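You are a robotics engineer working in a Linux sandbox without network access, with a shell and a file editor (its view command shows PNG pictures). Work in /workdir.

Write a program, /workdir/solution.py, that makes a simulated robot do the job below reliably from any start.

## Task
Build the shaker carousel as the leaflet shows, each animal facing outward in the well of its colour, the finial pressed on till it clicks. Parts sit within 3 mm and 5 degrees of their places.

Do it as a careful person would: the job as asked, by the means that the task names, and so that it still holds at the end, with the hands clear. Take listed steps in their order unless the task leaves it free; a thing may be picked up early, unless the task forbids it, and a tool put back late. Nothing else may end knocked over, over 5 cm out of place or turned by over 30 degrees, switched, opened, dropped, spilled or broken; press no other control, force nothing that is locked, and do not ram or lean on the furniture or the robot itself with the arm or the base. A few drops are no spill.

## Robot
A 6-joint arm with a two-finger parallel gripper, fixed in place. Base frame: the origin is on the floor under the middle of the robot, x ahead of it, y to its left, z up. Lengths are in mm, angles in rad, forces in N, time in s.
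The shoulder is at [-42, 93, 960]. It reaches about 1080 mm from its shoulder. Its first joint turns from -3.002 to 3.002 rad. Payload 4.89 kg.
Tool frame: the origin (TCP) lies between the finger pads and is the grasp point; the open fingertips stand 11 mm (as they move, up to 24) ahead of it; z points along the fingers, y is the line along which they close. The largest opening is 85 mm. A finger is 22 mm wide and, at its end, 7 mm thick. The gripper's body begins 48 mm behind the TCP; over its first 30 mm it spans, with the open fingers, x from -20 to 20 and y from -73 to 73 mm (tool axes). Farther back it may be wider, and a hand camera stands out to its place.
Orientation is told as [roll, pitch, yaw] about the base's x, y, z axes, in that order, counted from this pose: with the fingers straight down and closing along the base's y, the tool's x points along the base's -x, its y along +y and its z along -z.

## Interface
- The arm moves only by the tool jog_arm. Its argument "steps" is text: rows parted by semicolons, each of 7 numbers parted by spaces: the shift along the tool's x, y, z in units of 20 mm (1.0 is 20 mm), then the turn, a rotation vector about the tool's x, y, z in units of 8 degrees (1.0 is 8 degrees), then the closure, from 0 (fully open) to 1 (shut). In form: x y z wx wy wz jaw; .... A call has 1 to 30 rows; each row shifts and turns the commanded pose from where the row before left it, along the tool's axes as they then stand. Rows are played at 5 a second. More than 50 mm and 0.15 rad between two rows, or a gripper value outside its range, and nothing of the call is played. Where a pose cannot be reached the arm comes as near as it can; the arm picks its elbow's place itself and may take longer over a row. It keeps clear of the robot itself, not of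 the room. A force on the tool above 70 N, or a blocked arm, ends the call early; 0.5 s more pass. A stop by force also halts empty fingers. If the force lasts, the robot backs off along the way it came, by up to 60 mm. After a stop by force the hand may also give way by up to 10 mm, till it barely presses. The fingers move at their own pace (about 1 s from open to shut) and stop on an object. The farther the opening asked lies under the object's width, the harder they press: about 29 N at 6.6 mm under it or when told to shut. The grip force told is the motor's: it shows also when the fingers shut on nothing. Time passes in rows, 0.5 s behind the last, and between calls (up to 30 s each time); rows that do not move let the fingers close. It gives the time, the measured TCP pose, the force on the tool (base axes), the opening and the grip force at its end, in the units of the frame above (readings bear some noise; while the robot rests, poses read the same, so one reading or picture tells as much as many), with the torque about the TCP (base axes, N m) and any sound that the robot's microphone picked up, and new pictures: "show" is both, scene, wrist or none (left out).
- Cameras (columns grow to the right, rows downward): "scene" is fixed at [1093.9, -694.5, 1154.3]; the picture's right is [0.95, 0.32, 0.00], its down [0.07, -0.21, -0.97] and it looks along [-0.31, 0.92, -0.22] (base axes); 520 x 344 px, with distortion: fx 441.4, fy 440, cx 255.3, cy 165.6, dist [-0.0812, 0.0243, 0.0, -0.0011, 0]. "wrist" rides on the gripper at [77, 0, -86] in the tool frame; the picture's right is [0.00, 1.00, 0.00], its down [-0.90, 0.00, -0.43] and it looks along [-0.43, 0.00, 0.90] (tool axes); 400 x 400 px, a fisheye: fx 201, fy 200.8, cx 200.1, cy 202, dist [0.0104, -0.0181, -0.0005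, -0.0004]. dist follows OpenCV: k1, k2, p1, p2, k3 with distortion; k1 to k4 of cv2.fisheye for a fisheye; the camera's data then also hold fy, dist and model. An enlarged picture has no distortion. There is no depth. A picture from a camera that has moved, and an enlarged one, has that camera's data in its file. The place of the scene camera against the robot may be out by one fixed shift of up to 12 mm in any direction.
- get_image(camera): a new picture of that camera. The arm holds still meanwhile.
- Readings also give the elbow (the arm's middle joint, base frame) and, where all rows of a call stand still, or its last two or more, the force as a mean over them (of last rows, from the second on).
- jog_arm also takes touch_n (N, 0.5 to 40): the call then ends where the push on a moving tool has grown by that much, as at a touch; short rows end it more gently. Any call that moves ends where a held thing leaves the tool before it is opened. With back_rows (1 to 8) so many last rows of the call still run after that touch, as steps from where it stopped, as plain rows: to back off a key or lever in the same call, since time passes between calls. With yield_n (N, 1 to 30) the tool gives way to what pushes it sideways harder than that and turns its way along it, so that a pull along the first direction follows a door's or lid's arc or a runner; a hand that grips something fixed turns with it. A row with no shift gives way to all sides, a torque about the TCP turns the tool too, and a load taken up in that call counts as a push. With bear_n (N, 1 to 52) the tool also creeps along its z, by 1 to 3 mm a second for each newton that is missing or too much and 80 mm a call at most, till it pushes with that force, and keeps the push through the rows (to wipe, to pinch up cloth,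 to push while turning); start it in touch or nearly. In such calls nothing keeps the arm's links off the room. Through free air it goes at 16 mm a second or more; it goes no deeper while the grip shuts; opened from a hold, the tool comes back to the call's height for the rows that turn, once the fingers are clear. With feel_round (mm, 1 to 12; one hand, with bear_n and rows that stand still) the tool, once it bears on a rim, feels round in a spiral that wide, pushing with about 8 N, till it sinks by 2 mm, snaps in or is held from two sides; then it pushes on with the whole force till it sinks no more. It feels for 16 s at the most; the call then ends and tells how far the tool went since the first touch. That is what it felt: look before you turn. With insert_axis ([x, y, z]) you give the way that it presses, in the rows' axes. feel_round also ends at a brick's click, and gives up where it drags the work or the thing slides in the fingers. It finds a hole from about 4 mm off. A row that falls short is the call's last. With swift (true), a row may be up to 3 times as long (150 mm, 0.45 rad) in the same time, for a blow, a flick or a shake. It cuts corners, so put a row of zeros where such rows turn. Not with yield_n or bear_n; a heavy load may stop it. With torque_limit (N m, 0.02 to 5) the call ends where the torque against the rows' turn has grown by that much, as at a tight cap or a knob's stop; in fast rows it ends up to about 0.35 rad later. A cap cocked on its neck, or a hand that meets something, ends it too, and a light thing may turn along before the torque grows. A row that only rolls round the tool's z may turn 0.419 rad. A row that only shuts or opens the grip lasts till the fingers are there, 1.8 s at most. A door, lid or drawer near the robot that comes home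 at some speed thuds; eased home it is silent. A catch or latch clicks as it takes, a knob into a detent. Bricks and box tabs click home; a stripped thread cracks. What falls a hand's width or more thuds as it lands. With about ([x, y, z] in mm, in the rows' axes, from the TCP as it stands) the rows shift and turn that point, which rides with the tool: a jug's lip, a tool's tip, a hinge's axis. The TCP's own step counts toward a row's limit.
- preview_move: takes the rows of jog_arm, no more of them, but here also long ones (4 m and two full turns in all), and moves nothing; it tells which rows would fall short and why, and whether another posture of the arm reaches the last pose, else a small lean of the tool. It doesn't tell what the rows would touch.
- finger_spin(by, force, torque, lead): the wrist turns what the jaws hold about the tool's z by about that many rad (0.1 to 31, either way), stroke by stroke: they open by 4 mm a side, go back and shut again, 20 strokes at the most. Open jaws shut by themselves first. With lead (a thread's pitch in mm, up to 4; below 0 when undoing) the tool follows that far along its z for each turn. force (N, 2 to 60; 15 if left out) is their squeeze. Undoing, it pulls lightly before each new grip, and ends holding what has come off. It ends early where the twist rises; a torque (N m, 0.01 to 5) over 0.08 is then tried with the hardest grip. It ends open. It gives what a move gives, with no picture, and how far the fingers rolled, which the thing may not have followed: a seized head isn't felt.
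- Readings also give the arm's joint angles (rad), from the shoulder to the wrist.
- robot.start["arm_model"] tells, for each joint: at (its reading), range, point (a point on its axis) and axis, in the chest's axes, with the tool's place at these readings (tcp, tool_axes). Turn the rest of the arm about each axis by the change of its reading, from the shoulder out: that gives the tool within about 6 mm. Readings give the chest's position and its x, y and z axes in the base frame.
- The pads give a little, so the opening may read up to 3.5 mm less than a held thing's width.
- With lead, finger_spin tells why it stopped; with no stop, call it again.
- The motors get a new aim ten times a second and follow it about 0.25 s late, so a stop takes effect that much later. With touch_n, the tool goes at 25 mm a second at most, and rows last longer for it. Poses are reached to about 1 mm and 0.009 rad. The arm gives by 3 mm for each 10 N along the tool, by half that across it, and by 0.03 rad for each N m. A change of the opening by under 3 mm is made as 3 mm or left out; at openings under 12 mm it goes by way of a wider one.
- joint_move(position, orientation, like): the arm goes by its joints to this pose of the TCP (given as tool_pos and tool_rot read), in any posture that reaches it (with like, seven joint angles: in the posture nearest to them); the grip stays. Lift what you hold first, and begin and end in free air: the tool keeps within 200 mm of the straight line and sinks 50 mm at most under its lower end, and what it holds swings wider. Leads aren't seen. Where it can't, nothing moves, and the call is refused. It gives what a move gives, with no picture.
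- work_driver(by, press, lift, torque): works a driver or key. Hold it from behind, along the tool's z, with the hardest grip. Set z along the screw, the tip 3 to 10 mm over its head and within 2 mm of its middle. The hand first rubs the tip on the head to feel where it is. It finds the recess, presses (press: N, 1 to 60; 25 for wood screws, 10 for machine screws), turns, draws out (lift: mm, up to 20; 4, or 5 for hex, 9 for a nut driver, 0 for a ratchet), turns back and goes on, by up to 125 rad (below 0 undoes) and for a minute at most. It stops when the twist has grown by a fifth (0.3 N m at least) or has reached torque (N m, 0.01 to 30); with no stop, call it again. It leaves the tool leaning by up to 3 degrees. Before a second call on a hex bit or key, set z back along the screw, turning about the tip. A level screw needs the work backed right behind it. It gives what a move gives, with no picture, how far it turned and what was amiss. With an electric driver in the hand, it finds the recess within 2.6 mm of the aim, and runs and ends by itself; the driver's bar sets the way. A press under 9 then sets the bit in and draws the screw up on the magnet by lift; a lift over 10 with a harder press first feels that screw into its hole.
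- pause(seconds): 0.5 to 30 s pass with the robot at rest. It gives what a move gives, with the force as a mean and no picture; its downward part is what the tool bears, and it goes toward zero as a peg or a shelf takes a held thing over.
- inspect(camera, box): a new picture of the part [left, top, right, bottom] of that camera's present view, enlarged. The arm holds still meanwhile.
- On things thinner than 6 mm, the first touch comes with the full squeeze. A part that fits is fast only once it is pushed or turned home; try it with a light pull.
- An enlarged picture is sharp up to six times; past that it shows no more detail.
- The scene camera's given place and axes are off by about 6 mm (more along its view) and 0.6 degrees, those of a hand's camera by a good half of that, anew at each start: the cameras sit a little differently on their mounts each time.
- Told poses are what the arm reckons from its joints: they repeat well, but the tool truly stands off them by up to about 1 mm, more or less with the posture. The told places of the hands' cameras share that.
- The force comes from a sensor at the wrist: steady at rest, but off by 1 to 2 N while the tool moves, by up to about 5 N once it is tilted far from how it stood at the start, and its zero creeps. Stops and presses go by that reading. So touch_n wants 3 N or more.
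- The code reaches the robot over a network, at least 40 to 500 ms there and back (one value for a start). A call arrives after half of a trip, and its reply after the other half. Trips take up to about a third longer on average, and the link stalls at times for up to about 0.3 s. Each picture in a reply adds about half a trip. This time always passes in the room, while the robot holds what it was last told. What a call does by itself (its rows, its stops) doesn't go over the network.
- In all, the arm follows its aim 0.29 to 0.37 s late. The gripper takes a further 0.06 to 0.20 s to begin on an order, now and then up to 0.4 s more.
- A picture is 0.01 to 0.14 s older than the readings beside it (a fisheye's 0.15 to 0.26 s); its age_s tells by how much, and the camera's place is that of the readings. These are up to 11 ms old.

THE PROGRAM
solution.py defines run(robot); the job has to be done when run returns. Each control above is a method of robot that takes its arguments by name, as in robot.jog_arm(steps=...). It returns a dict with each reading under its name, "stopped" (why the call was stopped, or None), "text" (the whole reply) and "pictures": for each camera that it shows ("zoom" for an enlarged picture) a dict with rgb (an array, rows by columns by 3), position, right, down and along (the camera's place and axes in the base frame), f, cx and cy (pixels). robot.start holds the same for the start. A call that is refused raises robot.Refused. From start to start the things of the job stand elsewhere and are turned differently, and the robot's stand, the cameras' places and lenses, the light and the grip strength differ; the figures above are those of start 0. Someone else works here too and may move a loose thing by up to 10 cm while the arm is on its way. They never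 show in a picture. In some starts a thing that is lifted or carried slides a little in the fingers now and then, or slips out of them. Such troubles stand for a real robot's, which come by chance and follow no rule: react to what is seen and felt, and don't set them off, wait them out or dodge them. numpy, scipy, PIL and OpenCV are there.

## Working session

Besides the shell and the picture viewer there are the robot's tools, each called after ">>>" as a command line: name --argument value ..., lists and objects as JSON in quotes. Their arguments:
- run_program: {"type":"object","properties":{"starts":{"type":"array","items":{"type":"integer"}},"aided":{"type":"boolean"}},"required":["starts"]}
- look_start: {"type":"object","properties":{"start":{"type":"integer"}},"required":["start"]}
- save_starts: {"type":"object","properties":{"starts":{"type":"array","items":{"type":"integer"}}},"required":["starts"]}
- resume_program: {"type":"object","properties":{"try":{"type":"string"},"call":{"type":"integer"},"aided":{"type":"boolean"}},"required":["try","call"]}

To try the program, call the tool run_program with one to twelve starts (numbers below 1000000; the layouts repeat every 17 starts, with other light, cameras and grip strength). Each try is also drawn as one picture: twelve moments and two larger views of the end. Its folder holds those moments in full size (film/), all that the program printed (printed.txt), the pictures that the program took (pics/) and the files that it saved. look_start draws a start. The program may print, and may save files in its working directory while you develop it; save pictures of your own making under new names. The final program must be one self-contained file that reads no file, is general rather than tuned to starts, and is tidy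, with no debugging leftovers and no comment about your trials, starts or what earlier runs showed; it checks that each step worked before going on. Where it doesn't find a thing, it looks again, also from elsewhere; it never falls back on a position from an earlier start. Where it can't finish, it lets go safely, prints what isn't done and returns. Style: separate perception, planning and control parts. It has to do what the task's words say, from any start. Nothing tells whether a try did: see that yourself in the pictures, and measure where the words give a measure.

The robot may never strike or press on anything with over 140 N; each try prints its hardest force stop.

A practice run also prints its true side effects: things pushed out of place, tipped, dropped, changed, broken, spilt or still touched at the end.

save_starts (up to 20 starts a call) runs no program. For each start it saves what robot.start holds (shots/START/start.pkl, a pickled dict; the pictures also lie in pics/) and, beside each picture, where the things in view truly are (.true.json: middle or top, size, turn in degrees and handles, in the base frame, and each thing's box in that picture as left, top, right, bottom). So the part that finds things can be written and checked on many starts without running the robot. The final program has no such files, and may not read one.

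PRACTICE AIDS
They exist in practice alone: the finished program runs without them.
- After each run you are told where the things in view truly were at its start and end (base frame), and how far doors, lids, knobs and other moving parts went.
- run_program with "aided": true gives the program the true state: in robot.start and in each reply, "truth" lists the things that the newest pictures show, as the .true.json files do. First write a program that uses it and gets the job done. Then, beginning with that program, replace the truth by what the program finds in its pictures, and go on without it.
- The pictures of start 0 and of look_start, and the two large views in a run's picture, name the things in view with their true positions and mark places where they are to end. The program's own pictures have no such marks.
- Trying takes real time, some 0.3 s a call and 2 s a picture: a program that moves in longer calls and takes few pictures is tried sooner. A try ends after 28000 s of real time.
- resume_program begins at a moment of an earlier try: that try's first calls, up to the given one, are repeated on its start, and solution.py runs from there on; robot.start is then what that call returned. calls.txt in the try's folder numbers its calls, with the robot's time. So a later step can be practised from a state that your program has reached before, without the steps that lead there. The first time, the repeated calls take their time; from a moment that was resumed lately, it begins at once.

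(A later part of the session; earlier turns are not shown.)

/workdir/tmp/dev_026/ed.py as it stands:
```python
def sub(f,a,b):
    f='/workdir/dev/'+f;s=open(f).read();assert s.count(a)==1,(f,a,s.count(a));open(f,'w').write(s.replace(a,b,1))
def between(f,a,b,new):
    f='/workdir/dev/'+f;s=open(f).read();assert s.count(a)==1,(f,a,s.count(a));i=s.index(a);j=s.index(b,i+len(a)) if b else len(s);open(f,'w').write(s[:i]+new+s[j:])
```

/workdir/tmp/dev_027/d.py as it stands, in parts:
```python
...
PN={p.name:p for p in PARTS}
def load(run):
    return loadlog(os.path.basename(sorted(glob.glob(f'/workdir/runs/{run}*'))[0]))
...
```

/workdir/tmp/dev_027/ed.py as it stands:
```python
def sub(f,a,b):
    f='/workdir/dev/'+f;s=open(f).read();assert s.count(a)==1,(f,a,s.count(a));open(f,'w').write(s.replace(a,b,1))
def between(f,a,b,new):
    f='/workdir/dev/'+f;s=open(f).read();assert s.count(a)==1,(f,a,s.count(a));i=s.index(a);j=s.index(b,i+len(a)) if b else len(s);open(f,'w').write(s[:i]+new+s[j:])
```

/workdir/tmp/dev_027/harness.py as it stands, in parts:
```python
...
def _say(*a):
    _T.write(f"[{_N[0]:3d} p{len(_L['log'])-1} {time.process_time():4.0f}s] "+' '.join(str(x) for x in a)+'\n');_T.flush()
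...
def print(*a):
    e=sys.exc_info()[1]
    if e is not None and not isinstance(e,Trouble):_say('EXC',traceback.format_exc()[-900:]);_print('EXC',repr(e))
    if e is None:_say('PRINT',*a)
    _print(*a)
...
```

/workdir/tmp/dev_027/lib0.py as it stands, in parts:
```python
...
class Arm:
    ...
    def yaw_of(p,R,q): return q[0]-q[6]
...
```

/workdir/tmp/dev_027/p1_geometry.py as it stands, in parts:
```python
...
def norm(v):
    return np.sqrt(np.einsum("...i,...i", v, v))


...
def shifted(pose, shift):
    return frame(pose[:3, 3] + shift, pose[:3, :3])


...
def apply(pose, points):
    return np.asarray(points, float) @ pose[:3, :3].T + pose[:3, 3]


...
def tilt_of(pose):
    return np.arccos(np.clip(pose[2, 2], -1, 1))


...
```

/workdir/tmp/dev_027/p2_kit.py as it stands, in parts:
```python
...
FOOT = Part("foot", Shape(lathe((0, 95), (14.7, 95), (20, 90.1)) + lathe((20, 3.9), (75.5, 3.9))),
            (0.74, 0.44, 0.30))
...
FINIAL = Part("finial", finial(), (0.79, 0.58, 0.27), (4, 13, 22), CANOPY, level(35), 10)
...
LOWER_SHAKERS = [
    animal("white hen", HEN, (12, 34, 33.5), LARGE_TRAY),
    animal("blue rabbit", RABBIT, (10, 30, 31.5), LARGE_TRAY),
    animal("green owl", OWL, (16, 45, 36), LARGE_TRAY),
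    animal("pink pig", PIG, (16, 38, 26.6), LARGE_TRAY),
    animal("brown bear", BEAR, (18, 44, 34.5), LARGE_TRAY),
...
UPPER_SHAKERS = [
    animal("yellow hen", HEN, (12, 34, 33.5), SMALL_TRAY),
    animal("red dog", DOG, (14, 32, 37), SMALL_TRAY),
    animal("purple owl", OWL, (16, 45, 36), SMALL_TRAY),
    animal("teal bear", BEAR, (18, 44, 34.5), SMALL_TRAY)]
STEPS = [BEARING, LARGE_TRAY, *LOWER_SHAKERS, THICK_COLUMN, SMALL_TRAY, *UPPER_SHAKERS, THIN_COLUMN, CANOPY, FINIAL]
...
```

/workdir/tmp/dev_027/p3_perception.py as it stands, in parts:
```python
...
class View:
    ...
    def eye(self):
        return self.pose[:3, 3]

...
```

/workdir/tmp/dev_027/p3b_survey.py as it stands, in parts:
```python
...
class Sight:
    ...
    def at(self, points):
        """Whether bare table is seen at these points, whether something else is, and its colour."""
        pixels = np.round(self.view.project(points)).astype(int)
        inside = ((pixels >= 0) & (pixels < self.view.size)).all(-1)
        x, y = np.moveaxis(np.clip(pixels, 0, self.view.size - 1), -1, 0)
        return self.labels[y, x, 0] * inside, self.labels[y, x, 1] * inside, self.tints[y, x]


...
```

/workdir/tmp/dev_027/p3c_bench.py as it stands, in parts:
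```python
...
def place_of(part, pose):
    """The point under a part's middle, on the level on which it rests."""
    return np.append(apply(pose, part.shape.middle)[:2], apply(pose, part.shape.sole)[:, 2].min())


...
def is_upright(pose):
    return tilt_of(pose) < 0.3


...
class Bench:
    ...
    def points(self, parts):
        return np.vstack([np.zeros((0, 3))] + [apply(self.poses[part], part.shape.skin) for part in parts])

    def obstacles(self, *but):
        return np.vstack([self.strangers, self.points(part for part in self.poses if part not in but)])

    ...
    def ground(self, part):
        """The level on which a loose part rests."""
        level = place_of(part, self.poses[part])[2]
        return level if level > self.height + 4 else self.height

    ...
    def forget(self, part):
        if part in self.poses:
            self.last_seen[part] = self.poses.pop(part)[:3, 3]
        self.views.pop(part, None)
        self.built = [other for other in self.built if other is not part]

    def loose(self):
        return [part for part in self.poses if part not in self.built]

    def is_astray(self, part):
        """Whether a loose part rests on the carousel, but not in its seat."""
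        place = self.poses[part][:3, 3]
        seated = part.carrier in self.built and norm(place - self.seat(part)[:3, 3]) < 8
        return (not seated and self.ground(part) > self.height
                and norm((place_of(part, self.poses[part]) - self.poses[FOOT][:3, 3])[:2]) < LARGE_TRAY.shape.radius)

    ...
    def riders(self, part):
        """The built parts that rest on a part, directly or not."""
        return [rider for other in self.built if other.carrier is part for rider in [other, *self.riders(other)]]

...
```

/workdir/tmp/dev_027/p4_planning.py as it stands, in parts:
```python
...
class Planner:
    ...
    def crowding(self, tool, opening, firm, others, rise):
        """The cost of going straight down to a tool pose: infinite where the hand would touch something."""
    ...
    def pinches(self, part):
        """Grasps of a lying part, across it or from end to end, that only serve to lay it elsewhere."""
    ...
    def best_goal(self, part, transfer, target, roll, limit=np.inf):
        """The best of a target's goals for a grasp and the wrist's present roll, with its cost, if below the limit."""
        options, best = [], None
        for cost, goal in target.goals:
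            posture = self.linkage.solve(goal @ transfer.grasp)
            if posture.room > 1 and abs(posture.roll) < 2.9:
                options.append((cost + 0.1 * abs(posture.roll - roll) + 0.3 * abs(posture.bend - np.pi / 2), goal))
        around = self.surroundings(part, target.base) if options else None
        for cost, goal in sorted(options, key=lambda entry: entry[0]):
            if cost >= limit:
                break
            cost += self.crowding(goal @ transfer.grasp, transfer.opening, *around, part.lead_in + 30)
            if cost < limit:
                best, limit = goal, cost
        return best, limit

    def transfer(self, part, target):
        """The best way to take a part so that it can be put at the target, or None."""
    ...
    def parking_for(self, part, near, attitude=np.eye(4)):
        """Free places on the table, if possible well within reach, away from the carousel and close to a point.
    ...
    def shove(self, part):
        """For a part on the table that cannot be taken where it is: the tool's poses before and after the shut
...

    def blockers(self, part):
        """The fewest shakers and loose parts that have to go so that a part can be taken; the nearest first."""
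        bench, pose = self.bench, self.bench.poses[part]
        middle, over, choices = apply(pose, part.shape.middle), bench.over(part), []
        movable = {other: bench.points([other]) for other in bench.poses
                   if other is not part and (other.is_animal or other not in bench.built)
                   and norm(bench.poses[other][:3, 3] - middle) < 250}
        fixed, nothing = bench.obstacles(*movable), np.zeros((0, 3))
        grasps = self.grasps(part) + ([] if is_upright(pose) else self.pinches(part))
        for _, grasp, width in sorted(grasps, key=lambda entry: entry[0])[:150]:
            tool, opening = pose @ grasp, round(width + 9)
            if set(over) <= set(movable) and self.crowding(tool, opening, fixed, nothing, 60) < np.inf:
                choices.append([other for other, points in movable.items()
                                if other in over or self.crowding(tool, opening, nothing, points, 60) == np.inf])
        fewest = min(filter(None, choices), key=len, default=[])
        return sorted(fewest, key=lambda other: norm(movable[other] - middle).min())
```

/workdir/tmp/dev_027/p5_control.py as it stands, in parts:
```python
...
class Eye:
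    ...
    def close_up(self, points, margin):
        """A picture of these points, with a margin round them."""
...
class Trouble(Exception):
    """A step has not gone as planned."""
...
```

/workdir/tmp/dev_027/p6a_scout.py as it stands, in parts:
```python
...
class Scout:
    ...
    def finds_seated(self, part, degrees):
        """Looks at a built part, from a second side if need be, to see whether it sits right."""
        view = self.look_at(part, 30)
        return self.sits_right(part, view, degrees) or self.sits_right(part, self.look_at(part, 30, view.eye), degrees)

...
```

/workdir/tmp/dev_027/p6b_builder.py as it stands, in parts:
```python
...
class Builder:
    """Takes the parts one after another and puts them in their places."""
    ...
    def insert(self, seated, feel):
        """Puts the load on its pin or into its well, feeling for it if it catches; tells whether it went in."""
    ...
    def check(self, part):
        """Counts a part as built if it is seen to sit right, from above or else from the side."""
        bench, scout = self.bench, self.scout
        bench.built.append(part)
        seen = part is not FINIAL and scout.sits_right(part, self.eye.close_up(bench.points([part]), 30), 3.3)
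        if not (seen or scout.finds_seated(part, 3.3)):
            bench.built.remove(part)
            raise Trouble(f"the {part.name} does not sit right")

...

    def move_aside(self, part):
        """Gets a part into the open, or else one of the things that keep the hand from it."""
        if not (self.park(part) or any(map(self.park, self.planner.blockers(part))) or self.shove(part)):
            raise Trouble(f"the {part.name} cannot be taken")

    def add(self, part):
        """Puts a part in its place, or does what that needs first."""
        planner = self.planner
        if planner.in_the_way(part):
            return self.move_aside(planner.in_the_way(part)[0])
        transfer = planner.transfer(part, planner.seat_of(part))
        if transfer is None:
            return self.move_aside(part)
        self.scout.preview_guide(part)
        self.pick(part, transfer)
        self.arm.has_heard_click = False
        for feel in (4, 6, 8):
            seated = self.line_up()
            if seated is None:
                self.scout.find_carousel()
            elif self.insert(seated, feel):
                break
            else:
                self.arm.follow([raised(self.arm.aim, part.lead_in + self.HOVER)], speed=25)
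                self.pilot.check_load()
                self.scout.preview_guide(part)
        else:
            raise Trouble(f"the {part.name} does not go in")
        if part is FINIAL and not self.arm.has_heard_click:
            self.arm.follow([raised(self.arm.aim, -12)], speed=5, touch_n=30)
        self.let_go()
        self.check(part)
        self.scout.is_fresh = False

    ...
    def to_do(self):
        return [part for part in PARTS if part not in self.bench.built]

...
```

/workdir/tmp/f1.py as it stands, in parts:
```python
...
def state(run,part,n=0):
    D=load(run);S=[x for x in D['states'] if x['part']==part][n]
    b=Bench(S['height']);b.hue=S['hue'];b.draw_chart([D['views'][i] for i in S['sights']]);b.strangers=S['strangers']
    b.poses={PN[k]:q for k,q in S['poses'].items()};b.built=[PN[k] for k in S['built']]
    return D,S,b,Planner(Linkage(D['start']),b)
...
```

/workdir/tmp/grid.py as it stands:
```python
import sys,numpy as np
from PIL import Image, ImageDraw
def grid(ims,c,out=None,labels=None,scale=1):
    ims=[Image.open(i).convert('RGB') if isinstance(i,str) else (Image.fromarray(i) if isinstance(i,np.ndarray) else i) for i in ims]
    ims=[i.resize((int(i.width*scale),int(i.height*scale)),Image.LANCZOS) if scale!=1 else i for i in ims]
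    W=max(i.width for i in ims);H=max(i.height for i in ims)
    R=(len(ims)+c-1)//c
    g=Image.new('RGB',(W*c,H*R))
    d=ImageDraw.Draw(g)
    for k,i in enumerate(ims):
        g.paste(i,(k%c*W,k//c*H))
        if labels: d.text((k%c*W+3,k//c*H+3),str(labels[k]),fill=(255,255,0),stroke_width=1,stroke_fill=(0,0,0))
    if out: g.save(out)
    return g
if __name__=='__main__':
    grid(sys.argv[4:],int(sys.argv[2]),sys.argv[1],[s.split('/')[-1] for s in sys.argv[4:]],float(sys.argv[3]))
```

```bash
cd /workdir; cat > dev/acc.py <<'E'
import sys,glob,pickle,re,numpy as np
LOW=['white hen','pink pig','orange fox','blue rabbit','brown bear','green owl','black cat'];UPP=['yellow hen','purple owl','red dog','teal bear']
w=lambda a:(a+180)%360-180
rows={n:[] for n in LOW+UPP+['small tray','canopy']};offs={}
for f in sorted(sum([glob.glob(f'/workdir/runs/{p}*/log.pkl') for p in sys.argv[1:]],[])):
    D=pickle.load(open(f,'rb'));txt=open(f.replace('pkl','txt')).read()
    if 'is built' not in txt:continue
    last={}
    for e in D['log'][-16:]:
        for t in e['truth'] or []:last[t['name'],t['centre'][2]>860]=t
    L,S=last['large tray',False],last['small tray',True]
    for names,T,up in((LOW,L,False),(UPP,S,True)):
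        for i,n in enumerate(names):
            t=last.get((n.split()[1]+' shaker',up))
            if t is None:continue
            m=re.findall(rf'CHECK {n} True \[.*?\] \[ *([-\d.]+) +([-\d.]+) *\]',txt)
            err=w(t['yaw']-T['yaw']-360/len(names)*i);rows[n].append((err,float(m[-1][1]),float(m[0][1])))
            if abs(err)>3.2:print(f[14:27],n,round(err,1),[x[1] for x in m])
    rows['small tray'].append((w(S['yaw']-L['yaw']),0,0))
    if('striped roof',True) in last:rows['canopy'].append(((last['striped roof',True]['yaw']-L['yaw']+22.5)%45-22.5,0,0))
    F=np.array(last['carousel foot',False]['centre'][:2])
    for k,t in last.items():
        if 'shaker' not in k[0] and np.hypot(*(np.array(t['centre'][:2])-F))<30:offs.setdefault(k[0],[]).append((np.hypot(*(np.array(t['centre'][:2])-F)),t['centre'][2],t['tilt']))
for n,r in rows.items():
    r=np.array(r)
    if len(r):print(f'{n:12s} n{len(r)} true mean {r[:,0].mean():4.1f} sd {r[:,0].std():3.1f} max {np.abs(r[:,0]).max():3.1f} | meas-true {np.mean(r[:,1]-r[:,0]):4.1f} sd {np.std(r[:,1]-r[:,0]):3.1f} | first-true {np.mean(r[:,2]-r[:,0]):4.1f} sd {np.std(r[:,2]-r[:,0]):3.1f}')
for n,r in offs.items():r=np.array(r);print(n,len(r),'off',r[:,0].max().round(1),'z',r[:,1].min(),r[:,1].max(),'tilt',r[:,2].max())
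E
python3 dev/acc.py 022 026 027
```

```text
022_start49/l blue rabbit -3.3 ['-1.1', '-1.']
022_start54/l blue rabbit -3.3 ['-0.5', '-1.8']
026_start207/ blue rabbit -3.3 ['-1.5', '-3.6']
026_start211/ pink pig -3.4 ['-3.2', '-3.2']
026_start212/ blue rabbit -3.3 ['-0.3', '-1.8', '-1.', '-1.5']
026_start212/ black cat -5.6 ['-1.9', '-4.3', '-4.5']
027_start214/ black cat 4.4 ['3.2', '3.6']
white hen    n30 true mean  0.0 sd 0.7 max 2.0 | meas-true  0.0 sd 0.4 | first-true  0.1 sd 0.3
pink pig     n30 true mean -0.1 sd 0.9 max 3.4 | meas-true -0.2 sd 1.3 | first-true  0.0 sd 0.6
orange fox   n30 true mean  0.3 sd 0.5 max 1.1 | meas-true  0.0 sd 0.5 | first-true -0.1 sd 0.5
blue rabbit  n30 true mean -0.8 sd 1.5 max 3.3 | meas-true  0.3 sd 1.2 | first-true  0.9 sd 1.3
brown bear   n30 true mean -0.0 sd 0.6 max 1.3 | meas-true  0.2 sd 0.7 | first-true  0.3 sd 0.5
green owl    n30 true mean  0.1 sd 0.5 max 1.1 | meas-true -0.1 sd 0.6 | first-true -0.1 sd 0.4
black cat    n30 true mean -0.5 sd 1.5 max 5.6 | meas-true  0.2 sd 0.8 | first-true  0.3 sd 1.0
yellow hen   n30 true mean  0.1 sd 0.6 max 1.0 | meas-true  0.1 sd 0.9 | first-true -0.0 sd 0.6
purple owl   n30 true mean  0.1 sd 0.5 max 1.0 | meas-true -0.2 sd 0.8 | first-true -0.1 sd 0.4
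red dog      n30 true mean -0.3 sd 0.7 max 2.0 | meas-true  0.5 sd 0.7 | first-true  0.0 sd 0.4
teal bear    n30 true mean  0.0 sd 0.4 max 1.0 | meas-true  0.0 sd 0.8 | first-true -0.0 sd 0.4
small tray   n30 true mean -0.1 sd 0.6 max 1.0 | meas-true  0.1 sd 0.6 | first-true  0.1 sd 0.6
carousel foot 30 off 0.0 z 778.0 778.0 tilt 0.0
brass bearing 30 off 1.4 z 765.0 765.0 tilt 0.0
large tray 30 off 1.0 z 784.0 784.0 tilt 0.0
thick column 30 off 1.0 z 854.0 854.0 tilt 0.0
small tray 30 off 1.4 z 878.0 878.0 tilt 0.0
```

```bash
cd /workdir; cat > dev/acc2.py <<'E'
import sys;sys.path.insert(0,'/workdir/dev')
from d import *
w=lambda a:(a+180)%360-180
def tr(e,name,pos):
    c=[t for t in e['truth'] or [] if t['name']==name and norm(np.array(t['centre'][:2])-pos[:2])<25 and abs(t['foot_top_z'][0]-pos[2])<15]
    return c[0]['yaw'] if c else np.nan
R={}
for f in sorted(sum([glob.glob(f'/workdir/runs/{p}*/log.pkl') for p in sys.argv[1:]],[])):
    D=pickle.load(open(f,'rb'));log=D['log']
    for i,e in enumerate(log):
        if not e['tag'].startswith('check:') or not PN[e['tag'][6:]].is_animal:continue
        n=e['tag'][6:];p=PN[n];tn=n.split()[1]+' shaker'
        j=max(k for k in range(i) if log[k]['tag'].startswith('line_up'));c=max(k for k in range(i) if log[k]['tag'].startswith('confirm'))
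        ld=log[i-1]['after']['load'];held=log[j]['tool']@ld[1];th=tr(log[j],tn,held[:3,3])
        q=e['after']['poses'][n];tq=tr(e,tn,q[:3,3]);pc=log[c]['after']['poses'][n];tc=tr(log[c],tn,pc[:3,3])
        T=e['after']['poses'][p.carrier.name];tt=tr(e,p.carrier.name,T[:3,3]);sy=np.degrees(yaw_of(p.seat))
        m=log[c+1];h0=m['tool']@m['after']['load'][1];tm=tr(m,tn,h0[:3,3])
        dy=lambda P:np.degrees(yaw_of(P))+90
        R.setdefault(n,[]).append((w(dy(pc)-tc),w(tm-tc),w(dy(h0)-tm),w(dy(held)-th),w(dy(q)-tq),w(tq-tt-sy),np.degrees(tilt_of(held)),f[14:26]))
print('cols: est err on table | twist on grip | est err after lift | est err at hover | est err at check | true final')
for n,r in R.items():
    a=np.array([x[:7] for x in r]);print(f'{n:12s}',' | '.join(f'{np.nanmean(c):4.1f}±{np.nanstd(c):3.1f}' for c in a.T))
    for x in r:
        if abs(x[5])>2.5:print('      ',x[7],np.round(x[:7],1))
E
python3 dev/acc2.py 022 026 027
```

```text
cols: est err on table | twist on grip | est err after lift | est err at hover | est err at check | true final
white hen    -0.1±0.4 |  0.0±0.2 | -0.1±0.5 | -0.1±0.5 | -0.0±0.3 |  0.1±0.7 |  0.6±1.0
blue rabbit   0.2±0.8 |  0.0±0.2 |  0.4±1.1 |  0.4±1.4 |  0.6±1.2 | -0.5±1.6 |  0.3±0.3
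       022_start49/ [ 0.6  0.   1.1  3.1  2.1 -3.3  1.7]
       026_start204 [-1.5  0.  -1.8 -2.3 -0.4  2.7  0.2]
       026_start207 [ 1.   0.   2.5  3.3  1.7 -3.3  0.5]
       026_start212 [ 0.5  0.   0.6  0.2 -0.3  3.7  0.5]
       026_start212 [ 0.6  0.   2.2  3.   2.9 -3.3  0.4]
green owl    -0.1±0.4 |  0.0±0.2 |  0.0±0.3 | -0.3±0.8 | -0.2±0.4 |  0.4±1.0 |  0.3±0.1
       022_start48/ [-0.3  0.  -0.1 -4.7  0.3  4.9  0.5]
pink pig     -0.2±0.8 | -0.0±4.8 |  0.0±0.4 |  0.0±0.3 | -0.1±0.4 | -0.1±0.8 |  0.3±0.4
       026_start211 [ 0.6  0.   0.7  0.8  0.6 -3.4  0.3]
brown bear   -0.0±0.3 |  0.0±0.0 |  0.1±0.5 |  0.1±0.4 |  0.1±0.4 |  0.3±1.6 |  0.3±0.2
       022_start43/ [-0.3  0.   0.3  0.4 -0.6  8.3  0.2]
black cat     0.0±0.3 | -0.0±0.2 |  0.1±0.5 |  0.3±1.2 |  0.2±0.8 | -0.5±1.2 |  0.2±0.1
       026_start212 [ nan  nan  nan  5.3  2.5 -4.6  0.3]
       027_start214 [-0.4  0.  -0.9 -3.9 -0.7  3.4  0.3]
orange fox   -0.1±0.3 |  0.2±0.8 | -0.3±0.4 | -0.2±0.5 | -0.1±0.4 |  0.2±0.5 |  0.3±0.3
yellow hen    0.0±0.3 |  0.2±0.4 | -0.0±0.4 | -0.0±0.4 |  0.0±0.4 |  0.0±0.4 |  0.3±0.1
red dog      -0.0±0.5 |  0.0±0.0 |  0.1±0.4 |  0.2±0.5 |  0.0±0.4 | -0.3±0.7 |  2.8±1.4
purple owl   -0.0±0.5 |  0.0±0.2 | -0.1±0.3 | -0.0±0.3 |  0.0±0.4 | -0.1±0.6 |  0.3±0.3
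teal bear     0.0±0.4 | -0.1±0.2 |  0.0±0.3 |  0.1±0.3 | -0.1±0.4 | -0.1±0.5 |  0.3±0.2
```

```bash
cd /workdir; p(){ awk -v p="=== add $2" -v n=${3:-1} '$0~p{c++} c==n&&/=== add/&&$0!~p{exit} c==n' runs/$1/log.txt | grep -v "jog_arm [0-9]*  \[" | grep -v "refine track_load"| sed 's/ \+/ /g' | cut -c1-150 | head -${4:-22}; }; p 027_start214 "black cat"; p 022_start48 "green owl"; p 026_start207 "blue rabbit"; grep -n "add black cat" runs/026_start212/log.txt
```

```text
[227 p70 36s] === add black cat
[227 p70 36s] transfer black cat ('lean 30 dir -188 open 53', [4.6, -0.6, 39.5])
[230 p71 36s] picture confirm:black cat
[230 p71 36s] track confirm black cat sup 0.50 at [805.8 656.7 739.9] d [-0.3 0. -0.2] rot [ 0. 0. -0.8]
[230 p71 36s] refine confirm black cat sup 0.48 at [806. 656.9 739.7] d [ 0.2 0.1 -0.2] rot [0. 0. 0.8]
[232 p71 37s] jog_arm 17 touch_n=6 [804.6, 651.8, 778.7] F [-0.5, -0.6, 1.8] w 53.2 
[235 p72 37s] picture measure_load:black cat
[235 p72 37s] track track_load black cat sup 0.43 at [805.5 656.8 772.4] d [-0.4 -0.1 2.7] rot [ 0.4 3. -0.4]
[237 p73 37s] picture line_up:black cat
[237 p73 37s] track track_load black cat sup 0.37 at [477.8 582.8 797.6] d [ 0.1 -0.2 -0.8] rot [ 0. -0. 1.7]
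[237 p73 38s] track measure_built large tray sup 0.50 at [551.1 538.7 770.2] d [ 0.4 -0.2 0.1] rot [0. 0.1 0.1]
[238 p73 38s] jog_arm 1 touch_n=5 [475.7, 584.8, 834.6] F [0.8, 1.4, -0.4] w 32.8 
[239 p73 38s] jog_arm 3 touch_n=4.5 [475.6, 584.9, 822.6] F [0.9, 1.6, -1.1] w 32.8 
[240 p73 38s] jog_arm 9 touch_n=3.5 [475.8, 585.1, 815.5] F [1.1, 1.8, 1.3] w 32.8 stopped in row 9: TOUCH (line)
[242 p73 38s] jog_arm 2 touch_n=3.5 [475.6, 585.1, 814.7] F [0.5, 1.3, 3.3] w 32.8 
[243 p73 38s] jog_arm 2 touch_n=3.5 [475.1, 584.7, 813.5] F [0.2, 2.5, 4.0] w 32.8 
[246 p74 38s] picture check:black cat
[246 p74 39s] track measure_built large tray sup 0.57 at [550.9 538.2 770.7] d [-0.2 -0.5 0.6] rot [ 0.1 0.1 -0.1]
[246 p74 39s] track sits_right black cat sup 0.43 at [478.8 582. 776.7] d [ 0.8 0.1 -0.3] rot [0.1 0.1 3.4]
[246 p74 39s] CHECK black cat True [-0.7 -0.5 -0.3] [0.2 3.2]
[159 p53 27s] === add green owl
[159 p53 27s] transfer green owl ('lean 0 dir 0 open 52', [0.0, 0.0, 39.2])
[162 p54 27s] picture confirm:green owl
[162 p54 27s] track confirm green owl sup 0.53 at [713.5 329.7 740.1] d [ 0.5 0.3 -0.1] rot [-0. -0. -0.1]
[162 p54 27s] refine confirm green owl sup 0.53 at [713.4 329.8 739.9] d [-0.1 0. -0.2] rot [ 0. -0. 0.1]
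[164 p54 28s] jog_arm 14 touch_n=6 [713.3, 329.4, 778.4] F [-0.5, -0.6, 0.3] w 52.4 
[167 p55 28s] picture measure_load:green owl
[167 p55 28s] track measure_load sup 0.54 at [713.6 329.6 769.2] d [ 0.5 -0.3 -0. ] rot [-0. -0.3 0.2]
[169 p56 28s] picture line_up:green owl
[169 p56 28s] track holds_as_before sup 0.58 at [457. 575.7 802.3] d [0.1 0. 0.6] rot [ 0. -0.8 4.2]
[169 p56 29s] track measure_built large tray sup 0.59 at [470.3 492.1 770.4] d [ 0. -0.1 0. ] rot [-0. 0. -0.]
[170 p56 29s] jog_arm 1 touch_n=5 [458.2, 575.4, 840.2] F [-0.7, -0.9, -0.6] w 34.6 
[171 p56 29s] jog_arm 4 touch_n=4.5 [458.1, 576.1, 824.6] F [-0.6, -0.5, -0.3] w 34.6 
[172 p56 29s] jog_arm 9 touch_n=3.5 [458.0, 576.2, 817.3] F [-0.4, -0.4, -0.6] w 34.6 
[173 p56 29s] jog_arm 2 touch_n=3.5 [457.9, 575.9, 814.7] F [-0.7, -0.6, -0.5] w 34.6 
[176 p57 29s] picture check:green owl
[176 p57 29s] track measure_built large tray sup 0.63 at [470. 492.2 770.1] d [-0.3 0.1 -0.3] rot [ 0.1 -0. -0. ]
[176 p57 30s] track sits_right green owl sup 0.53 at [458. 575.7 776.3] d [ 0.3 -0.6 -0.1] rot [-0. -0.1 4.5]
[176 p57 30s] CHECK green owl False [-0.6 -0.2 -0.1] [0.1 5. ]
[178 p58 30s] picture look_at:green owl
[178 p58 30s] track measure_built large tray sup 0.63 at [470.8 491.9 770.9] d [ 0.8 -0.2 0.5] rot [-0.1 -0.1 -0. ]
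[178 p58 31s] track sits_right green owl sup 0.50 at [458.8 575.7 777.1] d [ 0.3 -0.4 -0.4] rot [ 0.1 -0.1 -0.2]
[136 p50 32s] === add blue rabbit
[136 p50 32s] transfer blue rabbit ('lean 0 dir -180 open 48', [0.0, 0.0, 33.6])
[139 p51 32s] picture confirm:blue rabbit
[139 p51 32s] track confirm blue rabbit sup 0.41 at [260.5 509.6 740.2] d [ 0.4 0.7 -0. ] rot [-0. 0. 2.1]
[139 p51 32s] refine confirm blue rabbit sup 0.41 at [260.3 509.1 740.3] d [-0.2 -0.4 0.1] rot [-0. -0. -1.1]
[141 p51 33s] jog_arm 15 touch_n=6 [260.8, 509.2, 774.2] F [0.1, 0.9, 0.2] w 49.5 
[144 p52 33s] picture measure_load:blue rabbit
[144 p52 33s] track track_load blue rabbit sup 0.36 at [260.4 509.7 770.8] d [0.5 0.7 0.5] rot [0.5 1.4 1.6]
[144 p52 34s] search measure_load sup 0.32 at [260.4 510.8 768.6] d [ 0.6 1.8 -1.8] rot [0.1 0.6 3.6]
[144 p52 34s] track track_load blue rabbit sup 0.33 at [260.4 510.7 768.7] d [-0. -0.1 0.1] rot [0. 0.1 0.1]
[146 p53 34s] picture line_up:blue rabbit
[146 p53 34s] track track_load blue rabbit sup 0.37 at [448.7 611.8 801.2] d [0.4 0. 0.9] rot [ 0.4 1.3 -0.5]
[146 p53 35s] track measure_built large tray sup 0.50 at [363.9 618.7 770.6] d [0.8 0.1 0.5] rot [0. 0.1 0. ]
[147 p53 35s] jog_arm 1 touch_n=5 [448.2, 612.1, 833.4] F [0.0, 0.2, -0.6] w 29.9 
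[148 p53 35s] jog_arm 3 touch_n=4.5 [448.4, 612.2, 819.6] F [-0.4, 0.2, -0.3] w 29.9 
[149 p53 35s] jog_arm 9 touch_n=3.5 [448.4, 612.1, 811.8] F [0.1, 0.7, 0.1] w 29.9 
[150 p53 35s] jog_arm 2 touch_n=3.5 [448.4, 612.4, 810.7] F [-0.1, 0.3, 0.2] w 29.9 
[153 p54 35s] picture check:blue rabbit
[153 p54 35s] track measure_built large tray sup 0.61 at [363.8 618.6 770.5] d [-0.1 -0.1 0.5] rot [0. 0.2 0. ]
[153 p54 35s] track sits_right blue rabbit sup 0.48 at [448.8 611.8 777.2] d [0.4 0.3 0. ] rot [ 0. 0.1 -1.6]
[153 p54 35s] CHECK blue rabbit True [ 0.3 0.4 -0. ] [ 0.1 -1.5]
629:[336 p120   64s] === add black cat
767:[409 p152   79s] === add black cat
829:[428 p157   84s] === add black cat
```

```bash
cd /workdir/dev; python3 - <<'E'
from ed import *
sub('p6b_builder.py',"self.eye.close_up(bench.points([part]), 30), 3.3)","self.eye.close_up(bench.points([part]), 30), 1.2)")
sub('p6b_builder.py',"scout.finds_seated(part, 3.3)","scout.finds_seated(part, 3.0)")
sub('p6b_builder.py','''"""Counts a part as built if it is seen to sit right, from above or else from the side."""''','''"""Counts a part as built if it sits right: beyond doubt from above, or else as seen from the side."""''')
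sub('p4_planning.py','''            if posture.room > 1 and abs(posture.roll) < 2.9:
                options.append((cost + 0.1 * abs(posture.roll - roll) + 0.3 * abs(posture.bend - np.pi / 2), goal))
''','''            if posture.room > 1:
                strain = 0.3 * abs(posture.bend - np.pi / 2) + 25 * max(abs(posture.roll) - 2.85, 0)
                options.append((cost + strain + 0.1 * abs(posture.roll - roll), goal))
''')
between('p4_planning.py','    def blockers(self, part):',None,'''    def blockers(self, part):
        """Of the fewest parts that have to go so that a part can be taken, those that bear nothing; nearest first."""
        bench, pose = self.bench, self.bench.poses[part]
        middle, over, choices = apply(pose, part.shape.middle), bench.over(part), []
        movable = {other: bench.points([other]) for other, at in bench.poses.items()
                   if other is not part and norm((at[:3, 3] - middle)[:2]) < 250
                   and (other.is_animal or other not in bench.built or at[2, 3] > bench.ground(part) + 2)}
        fixed, nothing = bench.obstacles(*movable), np.zeros((0, 3))

        def blocks(other, tool, opening):
            around = (movable[other], nothing) if other.is_disc else (nothing, movable[other])
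            return other in over or self.crowding(tool, opening, *around, 60) == np.inf

        grasps = self.grasps(part) + ([] if is_upright(pose) else self.pinches(part))
        for _, grasp, width in sorted(grasps, key=lambda entry: entry[0])[:150]:
            tool, opening = pose @ grasp, round(width + 9)
            if set(over) <= set(movable) and self.crowding(tool, opening, fixed, nothing, 60) < np.inf:
                direct = [other for other in movable if blocks(other, tool, opening)]
                choices.append(set(direct).union(*map(bench.riders, direct)))
        fewest = min((choice for choice in choices if choice and FINIAL not in choice & set(bench.built)),
                     key=len, default=[])
        return sorted((other for other in fewest if not bench.riders(other)),
                      key=lambda other: norm(bench.points([other]) - middle).min())
''')
between('p6b_builder.py','    def move_aside(self, part):','    def add(self, part):','''    def move_aside(self, part):
        """Gets a part into the open, if need be after the things that keep the hand from it.
        What is built is taken down only if nothing else helps."""
        for _ in STEPS:
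            if self.park(part):
                return
            blockers = self.planner.blockers(part)
            if not any(self.park(other) for other in blockers if other in self.bench.loose()):
                if self.shove(part):
                    return
                if not any(self.park(other) for other in blockers if other in self.bench.built):
                    break
        raise Trouble(f"the {part.name} cannot be taken")

''')
E
cat > x_redo.py <<'E'


# ---- development only: declares one covered shaker badly turned, to exercise taking the carousel down ----
_adv=Builder.advance;_once=[]
def _adv2(s):
    if s.to_do()==[FINIAL] and not _once:
        rng=np.random.default_rng(int(abs(s.bench.poses[FOOT][0,3]*1e4))%100000)
        _once.append((LOWER_SHAKERS+UPPER_SHAKERS[:2])[rng.integers(9)]);s.bench.built.remove(_once[0]);_say('DROP redo',_once[0].name)
    return _adv(s)
Builder.advance=_adv2
E
cd ..; cat > tmp/h8.py <<'E'
import sys;sys.path.insert(0,'/workdir/tmp')
from f1 import *
def park(P,b,part):
    pose=b.poses[part];place=place_of(part,pose)
    for att in (np.eye(4),shifted(pose,-place)):
        T=P.parking_for(part,place,att);t=P.transfer(part,T)
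        if t:
            g=P.best_goal(part,t,T,0)[0];b.forget(part);b.poses[part]=g;print('   parks',part.name,g[:3,3].round());return True
for run,name,n,unb in (('027_start214','finial',0,'black cat'),('027_start217','finial',0,'green owl'),('027_start213','finial',0,'red dog'),('024_start47','thick column',1,0),('024_start44','thick column',1,0),('024_start35','purple owl',1,0)):
    D,S,b,P=state(run,name,n);part=PN[unb or name]
    if unb:b.built.remove(part)
    print(run,part.name,'astray',b.is_astray(part),[o.name for o in b.over(part)]);t=time.time()
    for k in range(18):
        if park(P,b,part):break
        B=P.blockers(part);print('  blockers',[o.name for o in B],round(time.time()-t))
        if not any(park(P,b,o) for o in B if o in b.loose()):
            if P.shove(part):print('  shove');break
            if not any(park(P,b,o) for o in B if o in b.built):print('  FAIL');break
E
python3 tmp/h8.py; awk 'length>120' dev/p*.py
```

```text
027_start214 black cat astray False ['small tray', 'canopy']
  blockers ['teal bear', 'yellow hen', 'red dog', 'purple owl', 'canopy'] 9
   parks canopy [756. 338. 740.]
  blockers ['teal bear', 'yellow hen', 'thin column', 'red dog', 'purple owl'] 23
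   parks teal bear [404. 706. 740.]
  blockers ['yellow hen', 'thin column', 'red dog', 'purple owl'] 33
   parks yellow hen [212. 770. 740.]
  blockers ['thin column', 'red dog', 'purple owl'] 45
   parks thin column [356. 594. 740.]
  blockers ['red dog', 'purple owl'] 61
   parks red dog [804. 146. 740.]
  blockers ['purple owl'] 71
   parks purple owl [596. 354. 740.]
  blockers ['small tray'] 82
   parks small tray [324. 802. 740.]
   parks black cat [420. 642. 740.]
027_start217 green owl astray False ['small tray', 'teal bear', 'canopy']
  blockers ['teal bear', 'red dog', 'yellow hen', 'purple owl', 'canopy'] 9
   parks canopy [641. -64. 740.]
  blockers ['teal bear', 'red dog', 'thin column', 'yellow hen', 'purple owl'] 24
   parks teal bear [721. 416. 740.]
  blockers ['red dog', 'thin column', 'yellow hen', 'purple owl'] 35
   parks red dog [833. -16. 740.]
  blockers ['thin column', 'yellow hen', 'purple owl'] 45
   parks thin column [593. 432. 740.]
  blockers ['yellow hen', 'purple owl'] 59
   parks yellow hen [609. 560. 740.]
  blockers ['purple owl'] 68
   parks purple owl [ 817. -144.  740.]
  blockers ['small tray'] 77
   parks small tray [ 721. -304.  740.]
   parks green owl [577.  96. 740.]
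027_start213 red dog astray False ['canopy']
  blockers ['canopy'] 6
   parks canopy [777. 257. 739.]
   parks red dog [361. 513. 739.]
024_start47 thick column astray True []
  blockers ['white hen'] 12
   parks white hen [733. 405. 741.]
   parks thick column [ 573. -139.  741.]
024_start44 thick column astray True []
  blockers ['brown bear'] 4
   parks brown bear [215. 773. 740.]
   parks thick column [791. 293. 740.]
024_start35 purple owl astray False []
  blockers [] 0
  FAIL
```

```bash
cd /workdir; ls; ls dev; wc -l dev/p*.py; cat dev/x_redo.py; cat dev/build.sh
```

```text
dev
pics
runs
shots
solution.py
start0
tmp
acc.py
acc2.py
animals0.txt
animals1.txt
build.sh
collect.py
d.py
devlib.py
ed.py
fitan.py
harness.py
lg
lib0.py
p1_geometry.py
p2_kit.py
p2b_robot.py
p3_perception.py
p3b_survey.py
p3c_bench.py
p4_planning.py
p5_control.py
p6a_scout.py
p6b_builder.py
res
sh
sm
x_drop.py
x_nopress.py
x_redo.py
   263 dev/p1_geometry.py
   198 dev/p2_kit.py
   111 dev/p2b_robot.py
   258 dev/p3_perception.py
   121 dev/p3b_survey.py
   337 dev/p3c_bench.py
   345 dev/p4_planning.py
   157 dev/p5_control.py
   239 dev/p6a_scout.py
   302 dev/p6b_builder.py
  2331 total


# ---- development only: declares one covered shaker badly turned, to exercise taking the carousel down ----
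_adv=Builder.advance;_once=[]
def _adv2(s):
    if s.to_do()==[FINIAL] and not _once:
        rng=np.random.default_rng(int(abs(s.bench.poses[FOOT][0,3]*1e4))%100000)
        _once.append((LOWER_SHAKERS+UPPER_SHAKERS[:2])[rng.integers(9)]);s.bench.built.remove(_once[0]);_say('DROP redo',_once[0].name)
    return _adv(s)
Builder.advance=_adv2
#!/bin/bash
# usage: build.sh [extra files appended after the parts]
cd /workdir
cat dev/p1_geometry.py dev/p2_kit.py dev/p2b_robot.py dev/p3*.py $(ls dev/p4*.py 2>/dev/null) dev/p5_control.py $(ls dev/p6*.py 2>/dev/null) "$@" > solution.py
python3 -c "import ast;ast.parse(open('solution.py').read())"
```

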